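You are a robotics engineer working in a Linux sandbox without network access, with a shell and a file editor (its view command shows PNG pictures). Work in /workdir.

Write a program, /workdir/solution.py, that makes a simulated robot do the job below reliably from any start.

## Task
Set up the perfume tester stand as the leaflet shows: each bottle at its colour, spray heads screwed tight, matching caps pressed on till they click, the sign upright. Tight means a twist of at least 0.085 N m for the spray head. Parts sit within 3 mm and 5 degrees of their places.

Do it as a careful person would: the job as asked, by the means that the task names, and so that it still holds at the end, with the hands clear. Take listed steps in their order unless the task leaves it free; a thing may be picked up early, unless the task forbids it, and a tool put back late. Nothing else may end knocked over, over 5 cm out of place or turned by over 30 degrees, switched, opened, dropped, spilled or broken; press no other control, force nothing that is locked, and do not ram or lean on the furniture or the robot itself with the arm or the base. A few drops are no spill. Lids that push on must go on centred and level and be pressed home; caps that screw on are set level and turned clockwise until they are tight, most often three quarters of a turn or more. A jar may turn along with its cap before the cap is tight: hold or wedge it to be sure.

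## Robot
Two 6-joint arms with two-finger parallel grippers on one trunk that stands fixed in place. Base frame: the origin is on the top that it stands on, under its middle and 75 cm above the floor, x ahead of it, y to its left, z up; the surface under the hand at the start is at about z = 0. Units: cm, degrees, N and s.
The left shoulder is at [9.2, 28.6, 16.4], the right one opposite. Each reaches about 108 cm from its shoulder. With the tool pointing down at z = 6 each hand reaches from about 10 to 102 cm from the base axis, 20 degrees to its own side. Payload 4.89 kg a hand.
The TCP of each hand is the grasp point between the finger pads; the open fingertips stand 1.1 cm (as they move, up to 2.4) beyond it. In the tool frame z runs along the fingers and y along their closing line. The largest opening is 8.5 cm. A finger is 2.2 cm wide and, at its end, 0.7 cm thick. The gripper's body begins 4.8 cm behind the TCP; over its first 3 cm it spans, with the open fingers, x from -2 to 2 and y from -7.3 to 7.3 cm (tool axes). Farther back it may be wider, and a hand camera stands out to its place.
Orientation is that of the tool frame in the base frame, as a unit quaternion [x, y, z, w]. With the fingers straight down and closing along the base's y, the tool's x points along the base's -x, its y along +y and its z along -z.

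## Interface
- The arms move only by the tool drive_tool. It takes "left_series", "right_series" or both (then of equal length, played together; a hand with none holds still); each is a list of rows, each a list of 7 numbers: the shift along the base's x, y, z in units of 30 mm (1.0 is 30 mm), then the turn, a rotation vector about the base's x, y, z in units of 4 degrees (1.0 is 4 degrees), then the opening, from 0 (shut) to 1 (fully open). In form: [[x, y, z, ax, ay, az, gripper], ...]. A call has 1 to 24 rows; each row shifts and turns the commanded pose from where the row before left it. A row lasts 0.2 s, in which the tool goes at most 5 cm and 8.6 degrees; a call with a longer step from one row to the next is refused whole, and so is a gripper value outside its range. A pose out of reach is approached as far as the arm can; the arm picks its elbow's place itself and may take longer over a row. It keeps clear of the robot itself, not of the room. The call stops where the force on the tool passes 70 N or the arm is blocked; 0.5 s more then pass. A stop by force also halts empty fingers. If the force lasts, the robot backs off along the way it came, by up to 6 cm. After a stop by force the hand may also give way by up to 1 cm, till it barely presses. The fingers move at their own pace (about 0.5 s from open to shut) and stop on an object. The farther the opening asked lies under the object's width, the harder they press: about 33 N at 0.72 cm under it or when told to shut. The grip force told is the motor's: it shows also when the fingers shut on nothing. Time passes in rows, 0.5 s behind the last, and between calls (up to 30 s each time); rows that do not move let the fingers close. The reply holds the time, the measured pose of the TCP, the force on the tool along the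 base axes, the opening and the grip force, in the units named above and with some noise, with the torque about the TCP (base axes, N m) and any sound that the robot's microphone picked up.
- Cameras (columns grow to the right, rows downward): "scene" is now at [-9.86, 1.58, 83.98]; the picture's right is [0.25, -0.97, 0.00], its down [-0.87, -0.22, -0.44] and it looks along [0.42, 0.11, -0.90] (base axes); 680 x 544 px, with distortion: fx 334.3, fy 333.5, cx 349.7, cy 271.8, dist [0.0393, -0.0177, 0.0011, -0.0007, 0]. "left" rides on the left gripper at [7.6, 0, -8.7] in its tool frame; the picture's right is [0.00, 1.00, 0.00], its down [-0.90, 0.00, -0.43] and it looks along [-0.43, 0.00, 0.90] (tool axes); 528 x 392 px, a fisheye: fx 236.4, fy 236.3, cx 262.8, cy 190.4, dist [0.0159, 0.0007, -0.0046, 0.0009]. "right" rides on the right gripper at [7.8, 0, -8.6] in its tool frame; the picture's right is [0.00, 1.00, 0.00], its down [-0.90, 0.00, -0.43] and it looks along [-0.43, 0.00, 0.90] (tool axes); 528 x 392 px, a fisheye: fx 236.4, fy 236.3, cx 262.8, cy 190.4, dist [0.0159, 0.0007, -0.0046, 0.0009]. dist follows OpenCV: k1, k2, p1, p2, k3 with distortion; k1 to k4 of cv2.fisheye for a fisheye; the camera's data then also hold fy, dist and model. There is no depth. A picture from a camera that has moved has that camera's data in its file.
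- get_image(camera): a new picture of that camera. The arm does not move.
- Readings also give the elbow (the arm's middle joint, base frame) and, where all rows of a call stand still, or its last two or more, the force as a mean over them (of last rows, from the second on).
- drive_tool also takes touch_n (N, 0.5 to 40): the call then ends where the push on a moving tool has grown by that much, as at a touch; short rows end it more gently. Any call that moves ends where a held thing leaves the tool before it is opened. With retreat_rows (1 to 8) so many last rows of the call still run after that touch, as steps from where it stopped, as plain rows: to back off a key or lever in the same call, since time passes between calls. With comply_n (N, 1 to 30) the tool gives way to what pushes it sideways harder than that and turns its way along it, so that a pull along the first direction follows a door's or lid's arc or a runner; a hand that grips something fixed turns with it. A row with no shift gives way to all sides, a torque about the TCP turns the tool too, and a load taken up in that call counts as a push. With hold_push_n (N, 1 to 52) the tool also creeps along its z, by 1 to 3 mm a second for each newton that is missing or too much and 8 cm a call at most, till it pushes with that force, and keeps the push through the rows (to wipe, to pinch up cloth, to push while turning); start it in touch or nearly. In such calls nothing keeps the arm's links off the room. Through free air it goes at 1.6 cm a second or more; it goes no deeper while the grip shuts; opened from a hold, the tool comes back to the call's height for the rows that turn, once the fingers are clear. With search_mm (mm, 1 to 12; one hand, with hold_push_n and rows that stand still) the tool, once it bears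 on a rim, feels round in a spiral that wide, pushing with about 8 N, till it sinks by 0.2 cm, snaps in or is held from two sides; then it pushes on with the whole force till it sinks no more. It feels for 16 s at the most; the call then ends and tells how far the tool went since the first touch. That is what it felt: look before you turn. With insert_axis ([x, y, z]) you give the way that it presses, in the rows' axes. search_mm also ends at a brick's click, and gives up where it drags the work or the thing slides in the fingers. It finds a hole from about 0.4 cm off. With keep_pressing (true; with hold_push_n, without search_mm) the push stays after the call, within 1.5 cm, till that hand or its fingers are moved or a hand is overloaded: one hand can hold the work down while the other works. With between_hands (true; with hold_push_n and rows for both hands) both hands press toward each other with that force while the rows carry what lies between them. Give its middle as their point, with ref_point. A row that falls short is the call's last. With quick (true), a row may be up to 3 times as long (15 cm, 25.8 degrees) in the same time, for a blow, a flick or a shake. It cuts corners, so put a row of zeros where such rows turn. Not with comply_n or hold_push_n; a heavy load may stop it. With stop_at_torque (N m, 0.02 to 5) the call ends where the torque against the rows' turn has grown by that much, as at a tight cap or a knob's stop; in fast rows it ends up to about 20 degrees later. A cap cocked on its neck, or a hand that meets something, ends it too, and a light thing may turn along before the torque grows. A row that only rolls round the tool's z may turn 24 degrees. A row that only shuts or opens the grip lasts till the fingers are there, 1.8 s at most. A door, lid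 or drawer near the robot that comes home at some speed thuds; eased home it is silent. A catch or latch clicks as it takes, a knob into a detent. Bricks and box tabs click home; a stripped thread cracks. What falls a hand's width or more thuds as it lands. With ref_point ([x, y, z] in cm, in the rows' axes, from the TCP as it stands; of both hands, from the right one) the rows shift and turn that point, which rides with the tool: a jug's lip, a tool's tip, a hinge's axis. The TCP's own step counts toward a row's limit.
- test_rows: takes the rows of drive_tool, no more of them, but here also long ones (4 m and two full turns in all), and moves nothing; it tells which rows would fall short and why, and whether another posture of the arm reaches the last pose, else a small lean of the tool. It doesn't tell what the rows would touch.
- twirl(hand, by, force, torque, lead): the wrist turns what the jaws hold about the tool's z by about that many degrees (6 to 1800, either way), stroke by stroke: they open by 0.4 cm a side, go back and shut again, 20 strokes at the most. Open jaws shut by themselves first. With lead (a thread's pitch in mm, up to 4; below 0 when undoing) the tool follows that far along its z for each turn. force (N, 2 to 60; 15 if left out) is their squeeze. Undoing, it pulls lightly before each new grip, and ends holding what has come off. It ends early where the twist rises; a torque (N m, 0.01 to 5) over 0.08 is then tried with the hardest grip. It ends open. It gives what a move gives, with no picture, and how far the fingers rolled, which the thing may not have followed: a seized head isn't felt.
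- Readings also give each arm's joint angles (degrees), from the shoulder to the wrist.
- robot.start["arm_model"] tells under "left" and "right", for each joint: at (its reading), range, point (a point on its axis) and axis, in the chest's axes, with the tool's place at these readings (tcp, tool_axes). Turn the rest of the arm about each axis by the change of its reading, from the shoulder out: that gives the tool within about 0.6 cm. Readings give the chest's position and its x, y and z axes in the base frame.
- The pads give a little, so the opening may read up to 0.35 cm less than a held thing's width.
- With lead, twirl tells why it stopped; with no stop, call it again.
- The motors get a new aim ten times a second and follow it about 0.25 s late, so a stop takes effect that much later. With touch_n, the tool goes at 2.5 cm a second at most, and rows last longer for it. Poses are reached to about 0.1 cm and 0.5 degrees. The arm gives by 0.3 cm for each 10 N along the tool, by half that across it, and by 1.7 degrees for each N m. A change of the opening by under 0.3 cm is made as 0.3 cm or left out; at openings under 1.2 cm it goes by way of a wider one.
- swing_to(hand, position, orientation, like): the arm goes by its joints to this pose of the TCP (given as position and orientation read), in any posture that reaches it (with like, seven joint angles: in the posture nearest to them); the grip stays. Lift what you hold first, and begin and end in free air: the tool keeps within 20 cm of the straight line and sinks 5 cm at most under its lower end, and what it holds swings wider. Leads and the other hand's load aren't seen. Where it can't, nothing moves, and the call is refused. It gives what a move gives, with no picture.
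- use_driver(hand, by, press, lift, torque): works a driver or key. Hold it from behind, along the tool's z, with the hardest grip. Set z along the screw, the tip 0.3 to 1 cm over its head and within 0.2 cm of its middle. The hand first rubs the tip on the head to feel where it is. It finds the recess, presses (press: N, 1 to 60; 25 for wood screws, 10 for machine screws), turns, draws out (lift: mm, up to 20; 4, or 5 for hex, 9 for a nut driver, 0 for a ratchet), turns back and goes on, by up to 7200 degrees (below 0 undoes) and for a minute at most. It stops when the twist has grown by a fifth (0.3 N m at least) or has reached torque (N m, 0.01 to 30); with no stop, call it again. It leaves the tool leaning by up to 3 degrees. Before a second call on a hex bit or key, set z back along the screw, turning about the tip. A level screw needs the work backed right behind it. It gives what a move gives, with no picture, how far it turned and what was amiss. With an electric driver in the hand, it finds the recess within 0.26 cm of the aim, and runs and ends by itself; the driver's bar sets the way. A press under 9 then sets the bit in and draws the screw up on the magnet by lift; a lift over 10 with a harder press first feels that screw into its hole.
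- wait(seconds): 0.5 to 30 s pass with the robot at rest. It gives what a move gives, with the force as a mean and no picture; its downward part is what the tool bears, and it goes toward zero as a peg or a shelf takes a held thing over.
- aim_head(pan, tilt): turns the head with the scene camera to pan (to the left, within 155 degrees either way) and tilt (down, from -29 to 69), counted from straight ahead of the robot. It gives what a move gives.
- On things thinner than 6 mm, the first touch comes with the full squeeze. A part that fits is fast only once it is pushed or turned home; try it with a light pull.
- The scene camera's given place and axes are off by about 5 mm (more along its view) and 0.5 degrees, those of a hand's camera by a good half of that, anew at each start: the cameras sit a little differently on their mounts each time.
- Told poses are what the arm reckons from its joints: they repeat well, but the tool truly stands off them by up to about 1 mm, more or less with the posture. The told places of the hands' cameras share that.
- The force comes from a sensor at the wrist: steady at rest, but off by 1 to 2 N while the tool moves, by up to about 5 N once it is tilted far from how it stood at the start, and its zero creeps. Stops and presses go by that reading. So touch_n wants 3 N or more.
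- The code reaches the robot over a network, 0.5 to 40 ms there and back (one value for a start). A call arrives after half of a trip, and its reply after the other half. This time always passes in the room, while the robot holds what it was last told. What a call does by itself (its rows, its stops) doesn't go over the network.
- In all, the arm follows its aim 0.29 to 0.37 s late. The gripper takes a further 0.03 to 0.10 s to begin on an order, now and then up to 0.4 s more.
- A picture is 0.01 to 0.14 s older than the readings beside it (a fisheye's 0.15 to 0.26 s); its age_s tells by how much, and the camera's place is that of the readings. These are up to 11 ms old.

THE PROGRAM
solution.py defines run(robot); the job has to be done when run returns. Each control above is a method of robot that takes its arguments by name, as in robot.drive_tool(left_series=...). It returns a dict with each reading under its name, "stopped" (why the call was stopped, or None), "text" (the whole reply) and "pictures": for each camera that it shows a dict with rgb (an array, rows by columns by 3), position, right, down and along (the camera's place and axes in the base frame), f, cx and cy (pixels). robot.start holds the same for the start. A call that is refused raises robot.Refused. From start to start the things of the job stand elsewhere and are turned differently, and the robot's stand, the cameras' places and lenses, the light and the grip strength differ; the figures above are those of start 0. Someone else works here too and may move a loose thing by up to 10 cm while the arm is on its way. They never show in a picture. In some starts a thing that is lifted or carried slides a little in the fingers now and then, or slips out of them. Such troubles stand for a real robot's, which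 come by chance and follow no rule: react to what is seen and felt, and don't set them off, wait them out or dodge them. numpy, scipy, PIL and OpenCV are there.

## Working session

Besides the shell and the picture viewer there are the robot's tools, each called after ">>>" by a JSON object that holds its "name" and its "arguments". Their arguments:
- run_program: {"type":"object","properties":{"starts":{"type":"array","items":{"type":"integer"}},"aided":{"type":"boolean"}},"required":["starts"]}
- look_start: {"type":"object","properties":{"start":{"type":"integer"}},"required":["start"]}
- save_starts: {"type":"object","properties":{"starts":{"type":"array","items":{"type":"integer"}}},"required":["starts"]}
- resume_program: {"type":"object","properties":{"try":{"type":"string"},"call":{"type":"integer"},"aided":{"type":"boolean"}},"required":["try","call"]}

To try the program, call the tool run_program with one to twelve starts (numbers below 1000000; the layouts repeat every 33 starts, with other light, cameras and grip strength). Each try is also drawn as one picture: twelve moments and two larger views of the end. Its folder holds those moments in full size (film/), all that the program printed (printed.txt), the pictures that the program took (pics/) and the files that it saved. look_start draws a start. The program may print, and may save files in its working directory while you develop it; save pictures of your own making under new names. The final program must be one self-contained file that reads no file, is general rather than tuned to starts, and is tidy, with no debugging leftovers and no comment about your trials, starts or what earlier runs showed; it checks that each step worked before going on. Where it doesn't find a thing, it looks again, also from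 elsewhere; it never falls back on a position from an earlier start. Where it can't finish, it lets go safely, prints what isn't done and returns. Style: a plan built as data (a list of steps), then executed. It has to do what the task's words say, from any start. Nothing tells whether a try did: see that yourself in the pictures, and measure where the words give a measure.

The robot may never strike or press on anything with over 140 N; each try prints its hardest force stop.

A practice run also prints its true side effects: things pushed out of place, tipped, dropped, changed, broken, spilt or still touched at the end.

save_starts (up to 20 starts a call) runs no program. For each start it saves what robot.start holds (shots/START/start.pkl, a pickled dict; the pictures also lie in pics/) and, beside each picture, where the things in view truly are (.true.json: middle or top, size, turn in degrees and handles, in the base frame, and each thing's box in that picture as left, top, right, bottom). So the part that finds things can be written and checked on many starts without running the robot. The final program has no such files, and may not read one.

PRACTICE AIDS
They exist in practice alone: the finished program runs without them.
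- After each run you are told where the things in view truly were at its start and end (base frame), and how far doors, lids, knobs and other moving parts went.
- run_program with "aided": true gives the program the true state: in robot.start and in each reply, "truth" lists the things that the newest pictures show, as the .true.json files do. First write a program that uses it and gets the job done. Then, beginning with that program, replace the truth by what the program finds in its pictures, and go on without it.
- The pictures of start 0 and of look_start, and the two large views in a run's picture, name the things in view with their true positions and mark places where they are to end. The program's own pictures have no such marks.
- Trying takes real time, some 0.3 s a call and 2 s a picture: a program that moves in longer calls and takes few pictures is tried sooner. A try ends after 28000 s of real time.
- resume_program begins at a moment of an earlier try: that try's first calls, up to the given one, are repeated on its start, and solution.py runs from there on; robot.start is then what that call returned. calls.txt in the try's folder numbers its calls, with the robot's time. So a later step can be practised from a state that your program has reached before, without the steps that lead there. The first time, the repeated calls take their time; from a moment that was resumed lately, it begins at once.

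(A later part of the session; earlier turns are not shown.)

```bash
cd /workdir; wc -l src/*; cat src/p1* src/p2* src/p3*
```

```text
   86 src/p1_geometry.py
  233 src/p2_shapes.py
  195 src/p3_views.py
  215 src/p4_finding.py
  149 src/p5_arm.py
  131 src/p6_hand.py
  320 src/p7_scene.py
  141 src/p8_planner.py
  391 src/p9_job.py
 1861 total
"""Sets up the perfume tester stand: bottles, spray heads, caps and sign, in the leaflet's order.

The hand cameras find every thing by fitting its outline to the pictures.  A small planner picks
grasps and routes that keep clear of all that was seen; parts that lie awkwardly are first moved
or stood up.  Lengths are in cm, angles in degrees, and poses are 4 x 4 matrices in the base frame.
"""
from contextlib import suppress
from dataclasses import dataclass
from functools import lru_cache, partial
from itertools import product

import cv2
import numpy as np
from scipy import ndimage
from scipy.spatial.distance import cdist
from scipy.spatial.transform import Rotation

X, Y, Z = np.eye(3)


class Setback(Exception):
    """A move or a check went wrong; the step can be tried again after a new look."""


# ---------------------------------------------------------------------------------- poses

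def unit(vectors):
    return vectors / (np.linalg.norm(vectors, axis=-1, keepdims=True) + 1e-12)


def shift(*offset):
    pose = np.eye(4)
    pose[:3, 3] = np.ravel(offset)
    return pose


def turn(axis, degrees):
    pose = np.eye(4)
    pose[:3, :3] = Rotation.from_rotvec(unit(np.asarray(axis, float)) * degrees, degrees=True).as_matrix()
    return pose


def turn_about(point, axis, degrees):
    return shift(point) @ turn(axis, degrees) @ shift(-np.asarray(point))


def turn_onto(source, target):
    """The shortest turn that takes one direction onto another."""
    axis = np.cross(source, target)
    return turn(axis if np.linalg.norm(axis) > 1e-9 else X, angle_between(source, target))


def inverse(pose):
    return np.linalg.inv(pose)


def to_world(pose, points):
    return points @ np.swapaxes(pose[..., :3, :3], -1, -2) + (pose[..., None, :3, 3] if pose.ndim > 2 else pose[:3, 3])


def to_local(pose, points):
    return (points - pose[:3, 3]) @ pose[:3, :3]


def angle_between(a, b):
    return np.degrees(np.arccos(np.clip((unit(a) * unit(b)).sum(-1), -1, 1)))


def turn_between(a, b):
    """The rotation vector, in the base frame, that takes pose a to pose b."""
    return Rotation.from_matrix(b[..., :3, :3] @ np.swapaxes(a[..., :3, :3], -1, -2)).as_rotvec(degrees=True)


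def tilt(pose):
    return angle_between(pose[..., :3, 2], Z)


def heading(vector):
    return np.degrees(np.arctan2(vector[1], vector[0]))


def pointing_down(position, yaw=0.0):
    """A tool pose with the fingers down; at yaw 0 the camera is on the side of the robot."""
    return shift(position) @ turn(Z, yaw) @ turn(Y, 180)


# ---------------------------------------------------------------------------------- shapes

COLOURS = ("pink", "yellow", "blue", "green")
BOTTLE_WIDTH, BOTTLE_SHOULDER, BOTTLE_HEIGHT = 3.6, 6.23, 7.6
CAP_WIDTH, CAP_HEIGHT = 3.27, 3.8
COLLAR_WIDTH, COLLAR_FOOT, COLLAR_TOP, HEAD_HEIGHT = 2.36, 4.57, 6.23, 7.6
SIGN_WIDTH, SIGN_THICKNESS, SIGN_HEIGHT = 12.0, 0.5, 15.0
STAND_TOP, POCKET_FLOOR, SLOT_FLOOR, SLOT_DEPTH = 3.6, 1.2, 1.6, 2.0
POCKET_PITCH, POCKET_ROW, LABEL_ROW, SLOT_ROW = 6.4, -1.2, -4.5, 4.4
SEAT_HEIGHTS = {"bottle": POCKET_FLOOR, "head": 3.4, "cap": 7.43}
BOARD_TOP, RACK_ROW, RACK_TOP, RACK_PITCH = 0.8, 4.3, 5.8, 7.2
HOLDER_ROW, HOLDER_MIDDLE, HOLDER_TOP = 10.5, 7.0, 2.6


class Shape:
    """Solids to keep clear of and edge samples to find in pictures, in a thing's own frame.

    An edge sample has a point, a tangent, the normals of its two faces, a radius of rounding, the
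    direction that leaves its paint, and the name of that paint ("own" is the thing's colour).
    """

    def __init__(self):
        self.solids, self._samples = [], []

    def edge(self, points, tangent, faces, outward, paint, radius=0.0):
        vectors = [np.broadcast_to(np.asarray(v, float), points.shape) for v in (points, tangent, *faces, outward)]
        self._samples.append((*vectors, np.full(len(points), radius), np.full(len(points), paint, object)))

    def line(self, a, b, faces, outward, paint, radius=0.0, spacing=0.45):
        count = int(np.clip(np.linalg.norm(b - a) / spacing, 1, 16))
        steps = (np.arange(count) + 0.5) / count
        self.edge(a + (b - a) * (0.04 + 0.92 * steps)[:, None], unit(b - a), faces, outward, paint, radius)

    def ring(self, centre, radius, paint, up=Z, rounding=0.0, flat=False):
        angles = np.linspace(0, 2 * np.pi, int(np.clip(16 * radius, 4, 24)), endpoint=False)
        radial = np.outer(np.cos(angles), X) + np.outer(np.sin(angles), Y)
        faces, outward = ((up, up), radial) if flat else ((up, radial), up + radial)
        self.edge(centre + radial * (radius - rounding) - up * rounding, np.cross(Z, radial), faces, outward, paint, rounding)

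    def patch(self, centre, u, v, paint):
        normal = unit(np.cross(u, v))
        for side, along in ((u, v), (-u, v), (v, u), (-v, u)):
            self.line(centre + side - along, centre + side + along, (normal, normal), unit(side), paint)

    def box(self, low, high, paint, rounding=0.0):
        centre, half = np.add(high, low) / 2, np.subtract(high, low) / 2
        self.solids.append((False, centre, half))
        for k, a, b in product(range(3), (1, -1), (1, -1)):
            along, first, second = np.roll(np.eye(3), -k, axis=0) * [[1], [a], [b]]
            middle, reach = centre + (first + second) * (half - rounding), along * (half - rounding)
            self.line(middle - reach, middle + reach, (first, second), first + second, paint, rounding)

    def cylinder(self, low, high, radius, paint, ends=(-1, 1), rounding=0.0):
        self.solids.append((True, Z * (low + high) / 2, np.array([radius, radius, (high - low) / 2])))
        for side in (1, -1):
            self.line(Z * low, Z * high, (0 * Z, 0 * Z), side * X, paint, side * radius, spacing=0.3)
        for end in ends:
            self.ring(Z * (high if end > 0 else low), radius, paint, Z * end, rounding if end > 0 else 0.0)

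    def finished(self):
        (self.points, self.tangents, self.first, self.second, self.outward,
         self.radii, self.paints) = (np.concatenate(column) for column in zip(*self._samples))
        corners = np.array([c + s * h for _, c, h in self.solids for s in (1, -1)])
        self.centre = (corners.max(0) + corners.min(0)) / 2
        self.reach = np.linalg.norm(corners.max(0) - self.centre)
        return self

    def distance(self, points):
        """Signed distance from points of the own frame to the solids."""
        nearest = np.inf
        for is_round, centre, half in self.solids:
            x, y, z = np.moveaxis(np.abs(points - centre), -1, 0)
            gaps = (np.hypot(x, y) - half[0], z - half[2]) if is_round else (x - half[0], y - half[1], z - half[2])
            outside = np.sqrt(sum(np.maximum(gap, 0) ** 2 for gap in gaps))
            nearest = np.minimum(nearest, outside + np.minimum(np.maximum.reduce(gaps), 0))
        return nearest

    def depth(self, eye, ways, grow):
        """How far each ray from the eye goes till it meets the solids, grown by so much."""
        nearest, ways = np.full(len(ways), np.inf), ways + 1e-9
        for is_round, centre, half in self.solids:
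            start, half = eye - centre, half + grow
            a, b = (-half - start) / ways, (half - start) / ways
            enter, leave = np.minimum(a, b).max(1), np.maximum(a, b).min(1)
            if is_round:
                square, mixed = (ways[:, :2] ** 2).sum(1), ways[:, :2] @ start[:2]
                root = np.sqrt(np.maximum(mixed ** 2 - square * (start[:2] @ start[:2] - half[0] ** 2), 0))
                enter, leave = np.maximum(enter, (-mixed - root) / square), np.minimum(leave, (root - mixed) / square)
            nearest = np.where((leave > enter) & (enter > 0), np.minimum(nearest, enter), nearest)
        return nearest

    def outline(self, eye):
        """The edge samples that face the eye: their numbers, points and ways out of their paint."""
        sight = eye - self.points
        across = np.cross(self.tangents, sight)
        span, length = np.linalg.norm(across, axis=1), np.linalg.norm(sight, axis=1)
        limb = ~self.first.any(1)
        toward = unit(np.cross(across, self.tangents))
        across = unit(across) * np.sign(np.where(limb, self.radii, (across * self.outward).sum(1)))[:, None]
        radii = np.abs(self.radii)[:, None]
        points = self.points + radii * unit(across + toward * radii / span[:, None])
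        first, second = ((sight * face).sum(1) / length for face in (self.first, self.second))
        flat = (self.first == self.second).all(1)
        shown = limb | (np.maximum(first, second) > 0.2) & (flat | (first * second < 0) | (self.radii == 0))
        crease = ~flat & (np.minimum(first, second) > 0)
        chosen = np.flatnonzero(shown & (span > 0.3 * length))
        return chosen, points[chosen], across[chosen], crease[chosen]


def pocket_x(colour):
    return (COLOURS.index(colour) - 1.5) * POCKET_PITCH


def bottle_shape():
    shape, half = Shape(), BOTTLE_WIDTH / 2
    shape.box((-half, -half, 0), (half, half, BOTTLE_SHOULDER), "own", rounding=0.32)
    shape.cylinder(BOTTLE_SHOULDER, BOTTLE_HEIGHT, 0.88, "own", ends=(1,), rounding=0.05)
    shape.ring(Z * BOTTLE_HEIGHT, 0.57, "dark", flat=True)
    for face in (X, -X, Y, -Y):
        shape.patch(face * half + Z * 4.25, np.cross(Z, face) * 1.41, Z * 1.13, "white")
    return shape.finished()


def cap_shape():
    shape = Shape()
    shape.cylinder(0, CAP_HEIGHT, CAP_WIDTH / 2, "own", rounding=0.19)
    return shape.finished()


def head_shape():
    shape = Shape()
    shape.cylinder(0, COLLAR_FOOT, 0.16, "grey", ends=(-1,))
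    shape.cylinder(COLLAR_FOOT, COLLAR_TOP, COLLAR_WIDTH / 2, "grey")
    shape.cylinder(COLLAR_TOP, HEAD_HEIGHT, 0.69, "grey", ends=(1,), rounding=0.07)
    return shape.finished()


def sign_shape():
    shape, half = Shape(), np.array([SIGN_WIDTH, SIGN_THICKNESS, 0]) / 2
    shape.box(-half, half + Z * SIGN_HEIGHT, "grey")
    for face in (Y, -Y):
        shape.patch(face * half + Z * 13.53, np.cross(Z, face) * 5.77, Z * 1.25, "dark")
    return shape.finished()


def stand_shape():
    shape = Shape()
    shape.box((-13.5, -5.8, 0), (13.5, 5.8, STAND_TOP), "grey")
    for colour in COLOURS:
        shape.patch(np.array([pocket_x(colour), POCKET_ROW, STAND_TOP]), X * 1.87, Y * 1.87, "any")
        shape.patch(np.array([pocket_x(colour), LABEL_ROW, STAND_TOP]), X * 2.49, Y * 0.89, colour)
    shape.patch(np.array([0, SLOT_ROW, STAND_TOP]), X * 6.05, Y * 0.29, "dark")
    return shape.finished()


def board_shape():
    shape = Shape()
    shape.box((-12.5, -14.5, 0), (12.5, 14.5, BOARD_TOP), "wood")
    shape.box((RACK_ROW - 1.3, -13.5, BOARD_TOP), (RACK_ROW + 1.3, 13.5, RACK_TOP), "any")
    shape.box((HOLDER_ROW - 1.1, HOLDER_MIDDLE - 7, BOARD_TOP), (HOLDER_ROW + 1.1, HOLDER_MIDDLE + 7, HOLDER_TOP), "any")
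    for k in range(4):
        shape.ring(np.array([RACK_ROW, (k - 1.5) * RACK_PITCH, RACK_TOP]), 0.41, "dark", flat=True)
    return shape.finished()


def mast_shape():
    shape = Shape()
    shape.cylinder(0, 10.5, 7.6, "dark")
    shape.box((-14, -5, 0), (1.5, 3.5, 90), "dark")
    return shape.finished()


SHAPES = {"bottle": bottle_shape(), "cap": cap_shape(), "head": head_shape(), "sign": sign_shape(),
          "stand": stand_shape(), "board": board_shape(), "mast": mast_shape()}


@dataclass(eq=False)
class Thing:
    """Something in the room.  Its frame has z along its axis and the origin in the middle of its foot."""
    kind: str
    pose: np.ndarray
    colour: str = None
    held: bool = False
    clicked: bool = False
    screwed: float = 0.0

    @property
    def shape(self):
        return SHAPES[self.kind]

    @property
    def centre(self):
        return to_world(self.pose, self.shape.centre)

    @property
    def axis(self):
        return self.pose[:3, 2]

    def paint_numbers(self, samples):
        return np.array([PAINTS.index(self.colour if name == "own" else name) for name in self.shape.paints[samples]])

    def at(self, pose):
        return Thing(self.kind, pose, self.colour, self.held)

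    def distance(self, points):
        return self.shape.distance(to_local(self.pose, points))

    def depth(self, eye, ways, grow):
        depths, sight = np.full(len(ways), np.inf), self.centre - eye
        near = np.flatnonzero(sight @ sight - (ways @ sight) ** 2 < (self.shape.reach + grow) ** 2)
        if len(near):
            depths[near] = self.shape.depth(to_local(self.pose, eye), ways[near] @ self.pose[:3, :3], grow)
        return depths

    def __str__(self):
        name = "spray head" if self.kind == "head" else self.kind
        return f"{self.colour} {name}" if self.colour else name


@lru_cache
def hull_points(kind):
    """Points on the surface of a part, to keep it clear of other things while it is carried."""
    points = []
    for is_round, centre, half in SHAPES[kind].solids:
        axes = [np.linspace(-1, 1, int(np.ceil(2 * h / 1.3)) + 1) for h in half]
        if is_round:
            grid = [(np.cos(a), np.sin(a), z) for a in np.arange(8) * np.pi / 4 for z in axes[2]]
        else:
            grid = [p for p in product(*axes) if np.abs(p).max() == 1]
        points.append(centre + half * np.array(grid))
    return np.concatenate(points)


# ---------------------------------------------------------------------------------- pictures

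HUES = {"pink": (292, 362, 0.12), "yellow": (43, 75, 0.15), "blue": (178, 228, 0.18), "green": (95, 168, 0.15),
        "wood": (12, 43, 0.2), "cloth": (238, 284, 0.2)}
PAINTS = (*HUES, "grey", "white", "dark", "any")
CLOTH_TINT = np.array([0.70, 0.58, 1.0])


def ramp(values, low, high):
    return np.clip((values - low) / (high - low), 0, 1)


def paint_maps(rgb):
    """How well each pixel shows each of PAINTS, with the colour cast taken from the table cloth."""
    hue, saturation, value = cv2.split(cv2.cvtColor(rgb, cv2.COLOR_RGB2HSV))
    cloth = (np.abs(hue - 262) < 24) & (saturation > 0.28) & (value > 0.3) & (value < 0.97)
    if cloth.sum() > 2000:
        gains = CLOTH_TINT / np.median(rgb[cloth] / rgb[cloth][:, 2:], axis=0)
        gains = (gains / gains.max()).astype(np.float32)
        rgb = rgb * (gains + (1 - gains) * rgb ** 8)
    hue, saturation, value = cv2.split(cv2.cvtColor(cv2.GaussianBlur(rgb, (0, 0), 0.6), cv2.COLOR_RGB2HSV))
    lit, glare = ramp(value, 0.08, 0.16), 0.45 * ramp(rgb.min(2), 0.8, 0.95)
    hue -= 11 * (hue < 70) * ramp(rgb[..., 0], 0.9, 0.98) * ramp(-saturation, -0.6, -0.4)  # overexposed wood turns yellow
    maps = [ramp((high - low) / 2 - np.abs((hue - (high + low) / 2 + 180) % 360 - 180), -3, 3)
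            * ramp(saturation, pale, pale + 0.12) * lit for low, high, pale in HUES.values()]
    maps[:len(COLOURS)] = np.maximum(maps[:len(COLOURS)], glare)
    return np.array(maps + [ramp(-saturation, -0.32, -0.14) * lit, 2 * rgb.min(2), -2 * rgb.max(2), 0 * hue])


def nudge(values):
    """The pose that shifts by the first three values and turns by the last three."""
    pose = shift(values[:3])
    pose[:3, :3] = Rotation.from_rotvec(values[3:], degrees=True).as_matrix()
    return pose


def sample(image, pixels, method=cv2.INTER_LINEAR):
    return cv2.remap(image, pixels.astype(np.float32), None, method, borderMode=cv2.BORDER_REPLICATE)


class View:
    """A picture of a hand's fisheye camera.  The hand's mount corrects the camera's told pose."""

    def __init__(self, picture, hand, close):
        self.hand, self.close, self.told = hand, close, shift(picture["position"])
        self.told[:3, :3] = np.column_stack([picture["right"], picture["down"], picture["along"]])
        self.focal, self.middle = np.array([picture["f"], picture["fy"]]), np.array([picture["cx"], picture["cy"]])
        self.lens = [*picture["dist"][::-1], 1]
        self.rgb = picture["rgb"].astype(np.float32) / 255
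        self.paints = paint_maps(self.rgb)
        self.clear = self.clear_of_gripper()

    @property
    def pose(self):
        return self.told @ nudge(self.hand.mount)

    def project(self, points, pose=None):
        local = to_local(self.pose if pose is None else pose, points)
        off_axis = np.hypot(local[..., :1], local[..., 1:2]) + 1e-9
        angle = np.arctan2(off_axis, local[..., 2:])
        bent = angle * np.polyval(self.lens, np.minimum(angle, 1.2) ** 2)
        return self.middle + self.focal * local[..., :2] * bent / off_axis

    def clear_of_gripper(self):
        """The pixels inside the lens's circle that the gripper doesn't cover."""
        balls = gripper_balls(round(self.hand.width, 1))
        centres = to_world(self.hand.pose, balls[:, :3])
        ahead = to_local(self.pose, centres)[:, 2] > 2.5
        sizes = self.focal[0] * np.maximum(balls[:, 3], 0.1) / np.linalg.norm(centres - self.pose[:3, 3], axis=1)
        covered, clear = np.zeros((2, *self.rgb.shape[:2]), np.uint8)
        for pixel, size in zip(self.project(centres[ahead]), sizes[ahead]):
            cv2.circle(covered, pixel.round().astype(int), int(size) + 2, 1, -1)
        cv2.circle(clear, self.middle.astype(int), int(1.06 * self.focal[0]), 1, -1)
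        clear[cv2.morphologyEx(np.maximum.accumulate(covered), cv2.MORPH_CLOSE, np.ones((13, 13))) > 0] = 0
        return cv2.erode(clear, np.ones((5, 5)), borderValue=0) > 0

    def beside(self, things):
        """The pixels that lie outside the things' silhouettes."""
        covered = np.zeros(self.clear.shape, np.uint8)
        for thing in things:
            cv2.fillConvexPoly(covered, cv2.convexHull(self.project(to_world(thing.pose, hull_points(thing.kind))).astype(np.int32)), 1)
        return covered == 0

    def shows(self, points, things, held=False, grow=0.1):
        """Which points are in the picture with none of the things in front, and at which pixels."""
        pose = self.pose
        pixels, eye = self.project(points, pose), pose[:3, 3]
        columns, rows = np.clip(pixels.round(), 0, np.array(self.clear.shape[::-1]) - 1).astype(int).T
        shown = self.clear[rows, columns] | held
        sight = points[shown] - eye
        ways, lengths = unit(sight), np.linalg.norm(sight, axis=1)
        shown[shown] = np.all([thing.depth(eye, ways, grow) > lengths - 0.5 for thing in things], axis=0)
        return shown, rows, columns

    def edges(self, thing, others, reach):
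        """Looks for the thing's edges up to so many pixels from where they should be.

        Gives the samples' points in the thing's frame, their normals in the picture, and how far
        along these an edge of the right paint lies (NaN where there is none).  From close by, any
        edge counts a little for a load, a shiny head or the sign, which may all show against their own paint.
        """
        pose, shape = self.pose, thing.shape
        eye = to_local(thing.pose, pose[:3, 3])
        chosen, local, outward, crease = shape.outline(eye)
        keep = self.shows(to_world(thing.pose, local), [other for other in others if other is not thing], thing.held)[0]
        keep &= shape.depth(eye, unit(local - eye), -0.1) > np.linalg.norm(local - eye, axis=1) - 0.1
        chosen, local, outward, crease = chosen[keep], local[keep], outward[keep], crease[keep]
        if len(local) < 2:
            return np.zeros((0, 3)), np.zeros((0, 2)), np.zeros(0)
        pixels, ahead, outside = self.project(to_world(thing.pose, local + 0.02 * np.array(
            [0 * local, shape.tangents[chosen], outward])).reshape(3, -1, 3), pose)
        normals = unit(ahead - pixels)[:, ::-1] * (1, -1)
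        normals *= np.sign(((outside - pixels) * normals).sum(1))[:, None]
        steps = np.arange(-reach - 2, reach + 2.1, 0.5)
        probes = pixels[:, None] + normals[:, None] * steps[:, None]
        colours = sample(self.rgb, probes, cv2.INTER_CUBIC)
        contrast = np.linalg.norm(colours[:, 2:] - colours[:, :-2], axis=2)
        before, peak, after = contrast[:, 2:-4], contrast[:, 3:-3], contrast[:, 4:-2]
        numbers = thing.paint_numbers(chosen)
        paint = sample(self.paints.reshape(-1, self.paints.shape[2]), probes + np.outer(numbers, (0, len(self.rgb)))[:, None])
        leaves = np.maximum(ramp(paint[:, 1:-7] - paint[:, 7:-1], 0.05, 0.4), 0.35 * (self.close and (thing.held or thing.kind in ("head", "sign"))))
        leaves[crease | (numbers == PAINTS.index("any"))] = 1
        merit = np.sqrt(peak) * leaves * (peak >= before) * (peak > after) * (peak > 0.03) / (1 + (steps[4:-4] / reach) ** 2)
        best = np.arange(len(local)), merit.argmax(1)
        offsets = steps[4:-4][best[1]] + 0.25 * (before - after)[best] / (before - 2 * peak + after - 1e-9)[best]
        return local, normals, np.where(merit[best] > 0, offsets, np.nan)

    def support(self, thing, others):
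        """For each edge sample in view, how well the picture bears it out (0 to 1)."""
        return np.nan_to_num(np.exp(-(self.edges(thing, others, 2)[2] / 1.1) ** 2))


# ---------------------------------------------------------------------------------- fitting

FREE = (1, 1, 1, 15, 15, 15)
SLIDING = (1, 1, 0, 0, 0, 15)
RESTING = (1, 1, 0.05, 1, 1, 15)
IN_GRIP = (0.2, 0.1, 0.1, 0.2, 1, 0.5)
EDGE_ON = (0, 0.05, 0, 0.4, 0, 0.5)
IN_HOLDER = (0.15, 0.15, 0.05, 1, 1, 1)
IN_SLOT = (0.03, 0.03, 0, 0.2, 0.2, 0.2)
MOUNT = (0.4, 0.4, 0.6, 0.4, 0.4, 0.4)


def fit(views, things, others, spread, reaches=(5, 3, 2), axes=None, with_mount=False):
    """Moves the things, and if asked the camera's mount, so that their edges meet those in the views.

    The spread tells how far a thing may be off along and about the given axes (the base's by default).
    """
    hand, others = views[0].hand, [*others, *(thing for thing in things if thing not in others)]
    frames = [shift(thing.centre) for thing in things]
    for frame in frames:
        frame[:3, :3] = np.eye(3) if axes is None else axes[:3, :3]
    origins, mount = [inverse(frame) @ thing.pose for frame, thing in zip(frames, things)], hand.mount
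    scale = np.concatenate([np.multiply(MOUNT, with_mount), np.tile(spread, len(things))])
    basis = np.diag(scale)[scale > 0]

    def apply(state):
        values = (state @ basis).reshape(-1, 6)
        hand.mount = mount + values[0]
        for thing, frame, origin, value in zip(things, frames, origins, values[1:]):
            thing.pose = frame @ nudge(value) @ origin

    def positions(state):
        apply(state)
        return np.concatenate([(view.project(to_world(thing.pose, local)) * normals).sum(1)
                               for view, thing, local, normals, _ in matches])

    state, trust = np.zeros(len(basis)), 0.2 if views[0].close else 1.0  # errors in one picture are much alike
    for reach in reaches:
        matches = [(view, thing, *view.edges(thing, others, reach)) for view in views for thing in things]
        offsets = np.concatenate([match[-1] for match in matches])
        found = np.isfinite(offsets)
        now = positions(state)
        slopes = np.array([positions(state + 1e-3 * axis) - now for axis in np.eye(len(state))]).T[found] / 1e-3
        offsets, step = offsets[found], 0 * state
        for tolerance in reach * np.array([1, 0.6, 0.4, 0.3, 0.3]):
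            weighted = trust * slopes.T / (1 + ((offsets - slopes @ step) / tolerance) ** 2)
            step = np.linalg.solve(weighted @ slopes + np.eye(len(state)), weighted @ offsets - state)
        state = state + step
        apply(state)


def support(views, thing, others):
    """The share of the thing's edges that the views bear out; few edges in view count against it."""
    shares = np.concatenate([view.support(thing, others) for view in views])
    return shares.sum() / (len(shares) + 8)


def rated_fit(views, guess, others, spread, reaches, axes=None):
    """Fits the guess; gives its support and its pose."""
    fit(views, [guess], others, spread, reaches, axes)
    return support(views, guess, others), guess.pose
```

```bash
cd /workdir; cat src/p4* src/p5*
```

```text
# ---------------------------------------------------------------------------------- finding

LANDMARKS = {  # kind: the paint, place and size of a blob that gives it away
    "stand": ("green", (pocket_x("green"), LABEL_ROW, STAND_TOP), 0.9), "board": ("wood", (0, 0, BOARD_TOP), 7.0),
    "bottle": ("own", (0, 0, 3.0), 1.2), "cap": ("own", (0, 0, 2.0), 1.1), "head": ("grey", (0, 0, 5.9), 0.7)}
FIXTURES = ("stand", "board")
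GREY = PAINTS.index("grey")
ENOUGH_SUPPORT = {"stand": 0.38, "board": 0.4, "sign": 0.4, "bottle": 0.38, "cap": 0.48, "head": 0.47}


def body_points(kind):
    """The hull of a part without a spray head's tube, which may hang in a hole."""
    points = hull_points(kind)
    return points[points[:, 2] >= COLLAR_FOOT - 0.01] if kind == "head" else points


def settled(kind, poses, known):
    """The poses raised or lowered till the part rests on the table or on a fixture."""
    points, poses = to_world(poses, body_points(kind)), poses.copy()
    ground = np.zeros(points.shape[:2])
    for fixture in (thing for thing in known if thing.kind in FIXTURES):
        local = to_local(fixture.pose, points)[..., :2]
        for _, centre, half in fixture.shape.solids:
            ground = np.maximum(ground, (np.abs(local - centre[:2]) < half[:2] - 0.1).all(-1) * (centre[2] + half[2]))
    poses[:, 2, 3] += np.maximum((ground - points[..., 2]).max(1), -poses[:, 2, 3])
    return poses


def overlaps(thing, others):
    """Whether the thing reaches into one of the others, or is that very thing once more."""
    points = to_world(thing.pose, body_points(thing.kind))
    return any(other.distance(points).min() < -0.6 or other.kind == thing.kind and other.distance(points.mean(0)) < 0
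               for other in others if other is not thing)


class Space:
    """A grid over the table whose cells hold how well the views agree on each paint there."""

    def __init__(self, views, known, step, height):
        eyes = np.array([view.pose[:2, 3] for view in views])
        self.views, self.step, self.low = views, step, np.append(eyes.min(0) - 26, step / 2)
        axes = [np.arange(low, high, step) for low, high in zip(self.low, (*eyes.max(0) + 26, height))]
        self.cells = np.stack(np.meshgrid(*axes, indexing="ij"), axis=-1)
        points = self.cells.reshape(-1, 3)
        votes, counts = np.zeros((GREY + 1, len(points)), np.float32), np.zeros(len(points), np.float32)
        for view in views:
            shown, rows, columns = view.shows(points, known)
            paints = view.paints[:len(votes)].copy()
            paints[GREY] *= view.beside(thing for thing in known if thing.kind in ("stand", "sign"))
            votes[:, shown] += paints[:, rows[shown], columns[shown]]
            counts += shown
        self.agreement = (votes / (counts + 0.7)).reshape(-1, *self.cells.shape[:3])

    def read(self, paints, points):
        indices = np.clip(((points - self.low) / self.step).round().astype(int), 0, np.array(self.cells.shape[:3]) - 1)
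        return self.agreement[(paints, *np.moveaxis(indices, -1, 0))]

    def blobs(self, paint, size, level=None):
        """The middles of blobs of this paint, the clearest first; with a level, only at that height."""
        layers = slice(None) if level is None else slice(int(level / self.step), int(level / self.step) + 1)
        field, cells = self.agreement[PAINTS.index(paint)][:, :, layers], self.cells[:, :, layers]
        narrow, wide = (ndimage.gaussian_filter(field, np.multiply(sigmas, size / self.step)) for sigmas in ((0.8, 0.8, 0.8), (2, 2, 0.8)))
        contrast = narrow - wide
        peaks = (contrast == ndimage.maximum_filter(contrast, 2 * int(1.3 * size / self.step) + 1)) & (contrast > 0.07)
        return cells[peaks][np.argsort(-contrast[peaks])]

    def likeness(self, thing, poses):
        """For each pose, how much more of the thing's paint lies just inside its edges than just outside."""
        shape = thing.shape
        samples = np.flatnonzero(thing.paint_numbers(slice(None)) <= GREY)
        samples = samples[::len(samples) // 70 + 1]
        paints, outward = thing.paint_numbers(samples), unit(shape.outward[samples])
        surface = shape.points[samples] + np.abs(shape.radii[samples, None]) * outward
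        label = 0.7 * (thing.kind == "bottle")
        inside, outside = (np.minimum(self.read(paints, points) + label * self.read(GREY, points), 1)
                           for points in (to_world(poses, surface + outward * self.step * depth) for depth in (-0.6, 1.6)))
        if thing.kind in FIXTURES:
            inside += self.read(PAINTS.index("cloth"), to_world(poses, surface + outward * self.step * 1.6))
        return (inside - 0.7 * outside).mean(1)

    def guesses(self, thing, blob, known, keep=4):
        """The few likeliest and clearly different poses of the thing with its landmark near the blob."""
        random, (_, landmark, size) = np.random.default_rng(0), LANDMARKS[thing.kind]
        loose = thing.kind not in FIXTURES
        count = 3000 if loose else 15000
        angles = random.uniform(0, 360, (count, 3))
        angles[:, 1] = loose * np.choose(np.arange(count) % 6, [0, 90, 90, 90, angles[:, 1] / 2, angles[:, 1] / 12])
        angles[angles[:, 1] == 90, 2] = 0
        spread = np.array([1, 1, 0]) * max(0.7 * size, 0.8 * self.step)

        def rated(turns, places):
            poses = np.tile(np.eye(4), (len(places), 1, 1))
            poses[:, :3, :3], poses[:, :2, 3] = turns.as_matrix(), (places - turns.apply(landmark))[:, :2]
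            poses = settled(thing.kind, poses, known) if loose else poses
            return self.likeness(thing, poses), poses

        turns, places = Rotation.from_euler("ZXZ", angles, degrees=True), blob + random.normal(size=(count, 3)) * spread
        ratings, poses = rated(turns, places)
        for _ in range(keep):
            best = ratings.argmax()
            turned, place, telling = turns[best], places[best], poses[:, :3, 2 if loose else 0]
            ratings[angle_between(telling, telling[best]) < 40] = -1
            for share in (0.8, 0.4, 0.2, 0.1):
                tries = (Rotation.from_rotvec(random.normal(size=(150, 3)) * (0, 0, 10 * share), degrees=True) * turned,
                         place + random.normal(size=(150, 3)) * spread * share)
                rating, nearby = rated(*tries)
                turned, place = (choices[rating.argmax()] for choices in tries)
            yield thing.at(nearby[rating.argmax()])


def about_centre(thing, rotation):
    return thing.at(shift(thing.centre) @ rotation @ shift(-thing.centre) @ thing.pose)


def levelled(thing, known):
    """The part as it would rest if it stood upright or lay flat, whichever is nearer."""
    sides = np.vstack([thing.pose[:3, :3].T, -thing.pose[:3, :3].T])
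    if thing.kind != "bottle":
        sides = np.array([thing.axis, -thing.axis, unit(Z - thing.axis * thing.axis[2])])
    pose = about_centre(thing, turn_onto(sides[sides[:, 2].argmax()], Z)).pose
    return thing.at(settled(thing.kind, pose[None], known)[0])


def polished(views, guess, known):
    """The best of a free fit, a level one, and fits from further along the axis or turned round."""
    def rated(thing):
        fit(views, [thing], known, FREE, (3, 2, 2))
        level = levelled(thing, known)
        fit(views, [level], known, SLIDING, (3, 2, 2))
        afloat = abs(settled(thing.kind, thing.pose[None], known)[0, 2, 3] - thing.pose[2, 3]) > 0.5
        askew = thing.kind == "head" and tilt(thing.pose) < 12  # in the rack it can only be upright
        return [(support(views, level, known) - overlaps(level, known), level),
                (support(views, thing, known) - overlaps(thing, known) - 0.03 - 0.05 * afloat - 0.1 * askew, thing)]

    options = rated(guess)
    rating, thing = max(options, key=lambda option: option[0])
    if thing.kind != "cap" and tilt(thing.pose) > 45 and rating > 0.3:
        middle = to_world(thing.pose, np.array(LANDMARKS[thing.kind][1]))
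        for pose in (*(thing.pose @ shift(Z * step) for step in (-1.2, -0.6, 0.6, 1.2)), turn_about(middle, Z, 180) @ thing.pose):
            options += rated(thing.at(pose))
    return max(options, key=lambda option: option[0])


def mouth_contrast(views, cap, known, end):
    """How uneven the cap's end face looks: the closed end is plain, the open one shaded within."""
    angles = np.arange(16) * np.pi / 8
    face = np.array([(radius * np.cos(a), radius * np.sin(a), end * CAP_HEIGHT) for radius in (0.4, 0.8, 1.35) for a in angles])
    points, total, weights = to_world(cap.pose, face), 0.0, 0.0
    for view in views:
        sight = view.pose[:3, 3] - points.mean(0)
        facing = (2 * end - 1) * cap.axis @ unit(sight)
        if facing > 0.25 and view.shows(points, [other for other in known if other is not cap])[0].all():
            brightness, weight = sample(view.rgb, view.project(points)[None])[0].sum(1), (facing * 30 / np.linalg.norm(sight)) ** 2
            total, weights = total + weight * brightness.std() / brightness.mean(), weights + weight
    return total / weights if weights else np.nan


def right_way_round(views, cap, known):
    """The cap with its frame at its open end; an end that no view shows counts as halfway plain."""
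    foot, top = (np.nan_to_num(mouth_contrast(views, cap, known, end), nan=0.13) for end in (0, 1))
    return cap if foot >= top else cap.at(cap.pose @ turn_about(cap.shape.centre, X, 180))


def find(space, kind, colour, known, count=1, table=None):
    """Up to so many things of this kind that aren't known yet, the best borne out first; with a map, none amid clutter."""
    views, (paint, landmark, size) = space.views, LANDMARKS[kind]
    blobs = space.blobs(colour if paint == "own" else paint, size, landmark[2] if kind in FIXTURES else None)
    blobs = blobs if table is None else blobs[table.open_at(blobs)]
    blobs = [blob for blob in blobs[:60] if all(thing.distance(blob) > 0.2 for thing in known)][:14 if kind == "head" else 5]
    guesses = [guess for blob in blobs for guess in space.guesses(Thing(kind, None, colour), blob, known)]
    if kind == "board":  # its paint hardly tells its sides apart
        guesses = [about_centre(guess, turn(Z, angle)) for guess in guesses for angle in (0, 90, 180, 270)]
    rated, found = [], []
    for guess in (guess for guess in guesses if not overlaps(guess, known)):
        fit(views, [guess], known, SLIDING, (8, 5, 4) if kind in FIXTURES else (4, 2))
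        rated.append((support(views, guess, known), guess))
    rated.sort(key=lambda option: -option[0])
    if kind not in FIXTURES:
        rated = sorted((polished(views, guess, known) for _, guess in rated[:2 + 2 * count]), key=lambda option: -option[0])
    for rating, thing in rated:
        if rating > ENOUGH_SUPPORT[kind] and len(found) < count and not overlaps(thing, found):
            found.append(right_way_round(views, thing, known) if kind == "cap" else thing)
    return found


def holder_place(board, along=0.0, lean=0.0):
    """The pose of the sign in the board's holder."""
    return board.pose @ shift(HOLDER_ROW, HOLDER_MIDDLE + along, BOARD_TOP) @ turn(Y, lean) @ turn(Z, -90)


def slot_place(lean=0.0):
    """The pose of the sign in the stand's slot, in the stand's frame."""
    return shift(0, SLOT_ROW, SLOT_FLOOR) @ turn_about(Z * SLOT_DEPTH / 2, X, lean)


def seat_in_stand(kind, colour):
    return slot_place() if kind == "sign" else shift(pocket_x(colour), POCKET_ROW, SEAT_HEIGHTS[kind])


def find_at_seats(views, kind, colour, stand, known):
    """Parts of this kind that aren't known yet and already sit at a place in the stand."""
    guesses = [Thing(kind, stand.pose @ seat_in_stand(kind, place), colour) for place in COLOURS if colour in (None, place)]
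    return [guess for guess in guesses if not overlaps(guess, [thing for thing in known if thing.kind == kind])
            and support(views, guess, known) > ENOUGH_SUPPORT[kind]]


def find_sign(views, board, stand, known):
    """The sign, if it stands in the holder or in the slot."""
    poses = [holder_place(board, along, lean) for along, lean in product((0, -1.5, 1.5), (-4, 0, 4))]
    poses += [stand.pose @ slot_place(lean) for lean in (-2, 2)]
    rating, pose = max((rated_fit(views, Thing("sign", pose), known, (1, 0.3, 0.1, 4, 1, 2), (6, 4, 3, 2), pose) for pose in poses),
                       key=lambda option: option[0])
    return [Thing("sign", pose)] if rating > ENOUGH_SUPPORT["sign"] else []


# ---------------------------------------------------------------------------------- arm model

FULL_OPENING = 8.5
SELF_GAP, ARM_PADDING = 3.0, 2.0
ROW_SHIFT, ROW_TURN = 4.0, 7.5


def fingertip(width):
    """How far beyond the TCP the fingertips stand at this opening; they travel on an arc."""
    return np.sqrt(5.75 ** 2 - (width / 2 - 0.57) ** 2) - 3.3


def between(a, b, count):
    return [np.add(a, np.subtract(b, a) * step) for step in np.linspace(0, 1, count)]


@lru_cache
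def gripper_balls(width):
    """Rows of (x, y, z, radius) in the tool frame that cover the gripper and its camera."""
    half, tip = width / 2, fingertip(width)
    swing = np.arctan2(tip + 3.3, half - 0.57) - np.radians(49.9)
    crank = (3.06 + 3.15 * np.cos(swing) + 0.4 * np.sin(swing), -8.35 + 3.15 * np.sin(swing) - 0.4 * np.cos(swing))
    finger = [(x, half + y, tip - z, 0) for x, y, z in product((-1.1, -0.37, 0.37, 1.1), (0, 0.75), (0, 0.7, 1.6, 2.6, 3.7))]
    finger += [(x, half + 1.0, tip - z, 0.36) for x, z in product((-0.4, 0.4), (0.9, 1.8, 2.7, 3.6))]
    for x in (-0.8, 0.8):
        finger += between((x, half + 0.75, tip - 4.35, 0.6), (x, half + 1.7, tip - 4.5, 0.6), 2)
        finger += between((x, half + 2.5, tip - 4.8, 0.7), (x, *crank, 0.8), 5)
        finger += between((1.85 * x, 1.32, -7.6, 0.55), (1.85 * x, 0.75 * half + 0.9, tip - 5.9, 0.55), 4)
    finger += [(0, 2.7, -8.2, 1.6), (0, 1.0, -6.3, 1.6), (-4.8, 1.0, -9.0, 1.1), (-4.8, 1.0, -11.0, 1.1),
               (7.3, 0.7, -9.7, 1.3), (8.4, 0.7, -9.0, 1.2), (8.8, 0.7, -10.2, 1.3), (5.2, 0.4, -11.4, 0.8)]
    body = [(2.9 * np.cos(a), 2.9 * np.sin(a), -11.0, 1.0) for a in np.arange(12) * np.pi / 6]
    body += [(0, 0, -z, 3.95) for z in (13.5, 16, 18.5, 21)]
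    return np.vstack([finger, np.multiply(finger, (1, -1, 1, 1)), body])


def placed(poses, balls):
    """The balls, given in the tool frame, at each of the poses."""
    return np.concatenate([to_world(poses, balls[:, :3]), np.broadcast_to(balls[:, 3:], (len(poses), len(balls), 1))], axis=2)


def balls_along(a, b, radius, count):
    """Balls along the line from a to b, for many such lines at once."""
    centres = a[:, None] + (b - a)[:, None] * np.linspace(0, 1, count)[:, None]
    return np.concatenate([centres, np.full((len(a), count, 1), radius)], axis=2)


def gap_to_rod(balls, a, b, radius):
    """The smallest gap between each set of balls and its rod from a to b."""
    offsets, rod = balls[..., :3] - a[:, None], b - a
    along = np.clip(offsets @ (rod / (rod ** 2).sum(1, keepdims=True))[..., None], 0, 1)
    offsets -= along * rod[:, None]
    return (np.sqrt(np.einsum("...i,...i", offsets, offsets)) - balls[..., 3]).min(1) - radius


class Arm:
    """Closed-form kinematics of one arm, elbow up, for many tool poses at once."""

    def __init__(self, name, start):
        model = start["arm_model"][name]
        base, shoulder, _, elbow, wrist, fork, flange = np.array(model["point"])
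        across, roll = np.array(model["axis"])[[1, 5]]
        self.side, self.padding = 1 if name == "left" else -1, ARM_PADDING
        self.base = base + start["chest position"]
        self.limits = np.delete(np.array(model["range"]), 2, axis=0)
        self.upper, self.fore = (np.linalg.norm(np.cross(link, across)) for link in (elbow - shoulder, wrist - elbow))
        self.offset, self.link = abs((fork - base) @ across), abs((flange - fork) @ roll)
        self.tool = np.linalg.norm(np.cross(model["tcp"] - fork, roll))

    def solve(self, poses):
        """Joint angles (NaN out of reach), and the directions and points that lay the arm out."""
        tool_x, tool_z = poses[:, :3, 0], poses[:, :3, 2]
        wrist = poses[:, :3, 3] - self.tool * tool_z - self.base
        with np.errstate(invalid="ignore"):
            bearing = np.arctan2(wrist[:, 1], wrist[:, 0]) + self.side * np.arcsin(self.offset / np.hypot(*wrist[:, :2].T))
            ahead = np.outer(np.cos(bearing), X) + np.outer(np.sin(bearing), Y)
            across = np.cross(Z, ahead)
            link = unit(np.cross(tool_z, across))
            fork = wrist - self.link * link
            out, up = (fork * ahead).sum(1), fork[:, 2]
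            bend = np.arccos((out ** 2 + up ** 2 - self.upper ** 2 - self.fore ** 2) / (2 * self.upper * self.fore))
        lean = np.arctan2(out, up) - np.arctan2(self.fore * np.sin(bend), self.upper + self.fore * np.cos(bend))
        joints = np.degrees(np.stack([
            -self.side * bearing, lean, bend, lean + bend + np.arctan2(link[:, 2], (link * ahead).sum(1)),
            np.pi / 2 + self.side * np.arcsin(np.clip((tool_z * across).sum(1), -1, 1)),
            self.side * np.arctan2((np.cross(link, tool_x) * tool_z).sum(1), -(link * tool_x).sum(1))], axis=1))
        elbow = self.upper * (ahead * np.sin(lean)[:, None] + np.outer(np.cos(lean), Z))
        return joints, -self.side * across, self.base + elbow, self.base + fork, self.base + wrist

    def joints(self, poses):
        return self.solve(poses)[0]

    def body(self, poses, width):
        """For each pose: balls that cover the arm from the forearm on, balls for the rest, and the room to its own limits."""
        joints, inward, elbow, fork, wrist = self.solve(poses)
        base, backward = np.broadcast_to(self.base, elbow.shape), unit(fork - wrist)
        gripper, bulk = (placed(poses, balls) for balls in (gripper_balls(round(width, 1)), gripper_balls(FULL_OPENING)))
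        knuckle, shoulder = fork - self.offset * inward, base + 13.8 * inward
        wrists = np.concatenate([balls_along(knuckle - inward, fork, 4.5, 5), balls_along(fork + 2 * backward, wrist, 4.5, 5),
                                 balls_along(wrist, wrist - 2 * poses[:, :3, 2], 4.5, 2)], axis=1)
        rods = [(base - 14 * Z, base + 2 * Z, 6.8, 4), (base + 4 * inward, base + 15.8 * inward, 6.2, 4),
                (shoulder, elbow + 13.8 * inward, 5.3, 10), (elbow + 2 * inward, elbow + 14 * inward, 6.0, 4),
                (elbow, knuckle, 4.3, 10)]
        gaps = [gap_to_rod(np.concatenate([bulk, wrists], axis=1), *rod[:3]) for rod in rods[:3]]
        gaps.append(gap_to_rod(bulk, *rods[4][:3]) + 0.3)
        rods[4] = (elbow, knuckle + 2.5 * unit(knuckle - elbow), 4.3, 10)  # its housing stands out beyond the joint
        links = np.concatenate([balls_along(*rod) for rod in rods], axis=1)
        angles = np.column_stack([joints - self.limits[:, 0] - 4, self.limits[:, 1] - 3 - joints, joints[:, 2] - 12,
                                  68 - np.abs(joints[:, 4] - 90)])
        spare = np.minimum(angles.min(1) / 2, np.min(gaps, axis=0) - SELF_GAP)
        return np.concatenate([gripper, wrists, links[:, -7:]], axis=1), links[:, :-7], spare

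    def glide(self, start, goal, curved):
        """Poses, a row apart, along which the wrist joints turn evenly: straight, or on an arc about the base."""
        ends = []
        for pose in (start, goal):
            offset, bearing = pose[:3, 3] - self.base, -self.side * self.joints(pose[None])[0, 0]
            wrist = Rotation.from_matrix((turn(Z, -bearing) @ pose @ turn(Y, 180))[:3, :3]).as_euler("YXZ", degrees=True)
            ends.append([*offset, heading(offset), np.hypot(*offset[:2]), bearing - heading(offset), *wrist])

        def poses_along(count):
            x, y, z, angle, radius, lead, *wrist = np.linspace(*ends, count + 1).T
            if curved:
                x, y = radius * np.cos(np.radians(angle)), radius * np.sin(np.radians(angle))
            poses = np.tile(np.eye(4), (count + 1, 1, 1))
            poses[:, :3, :3] = (Rotation.from_euler("Z", heading((x, y)) + lead, degrees=True)
                                * Rotation.from_euler("YXZ", np.column_stack(wrist), degrees=True)).as_matrix()
            poses[:, :3, 3] = self.base + np.column_stack([x, y, z])
            return poses @ turn(Y, 180)

        probe = poses_along(24)
        return poses_along(int(np.ceil(24 * row_lengths(probe[:-1], probe[1:]).max() + 1e-6)))[1:]


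def row_lengths(a, b, step=ROW_SHIFT):
    """How many rows it takes from pose a to pose b."""
    return np.maximum(np.linalg.norm(b[..., :3, 3] - a[..., :3, 3], axis=-1) / step,
                      np.linalg.norm(turn_between(a, b), axis=-1) / ROW_TURN)


def straight(start, goal, step=ROW_SHIFT):
    """Poses, a row apart, on the straight way from start to goal."""
    count = int(np.ceil(row_lengths(start, goal, step) + 1e-6))
    shares = np.arange(1, count + 1)[:, None] / count
    poses = np.tile(start, (count, 1, 1))
    poses[:, :3, :3] = Rotation.from_rotvec(shares * turn_between(start, goal), degrees=True).as_matrix() @ start[:3, :3]
    poses[:, :3, 3] += shares * (goal[:3, 3] - start[:3, 3])
    return poses
```

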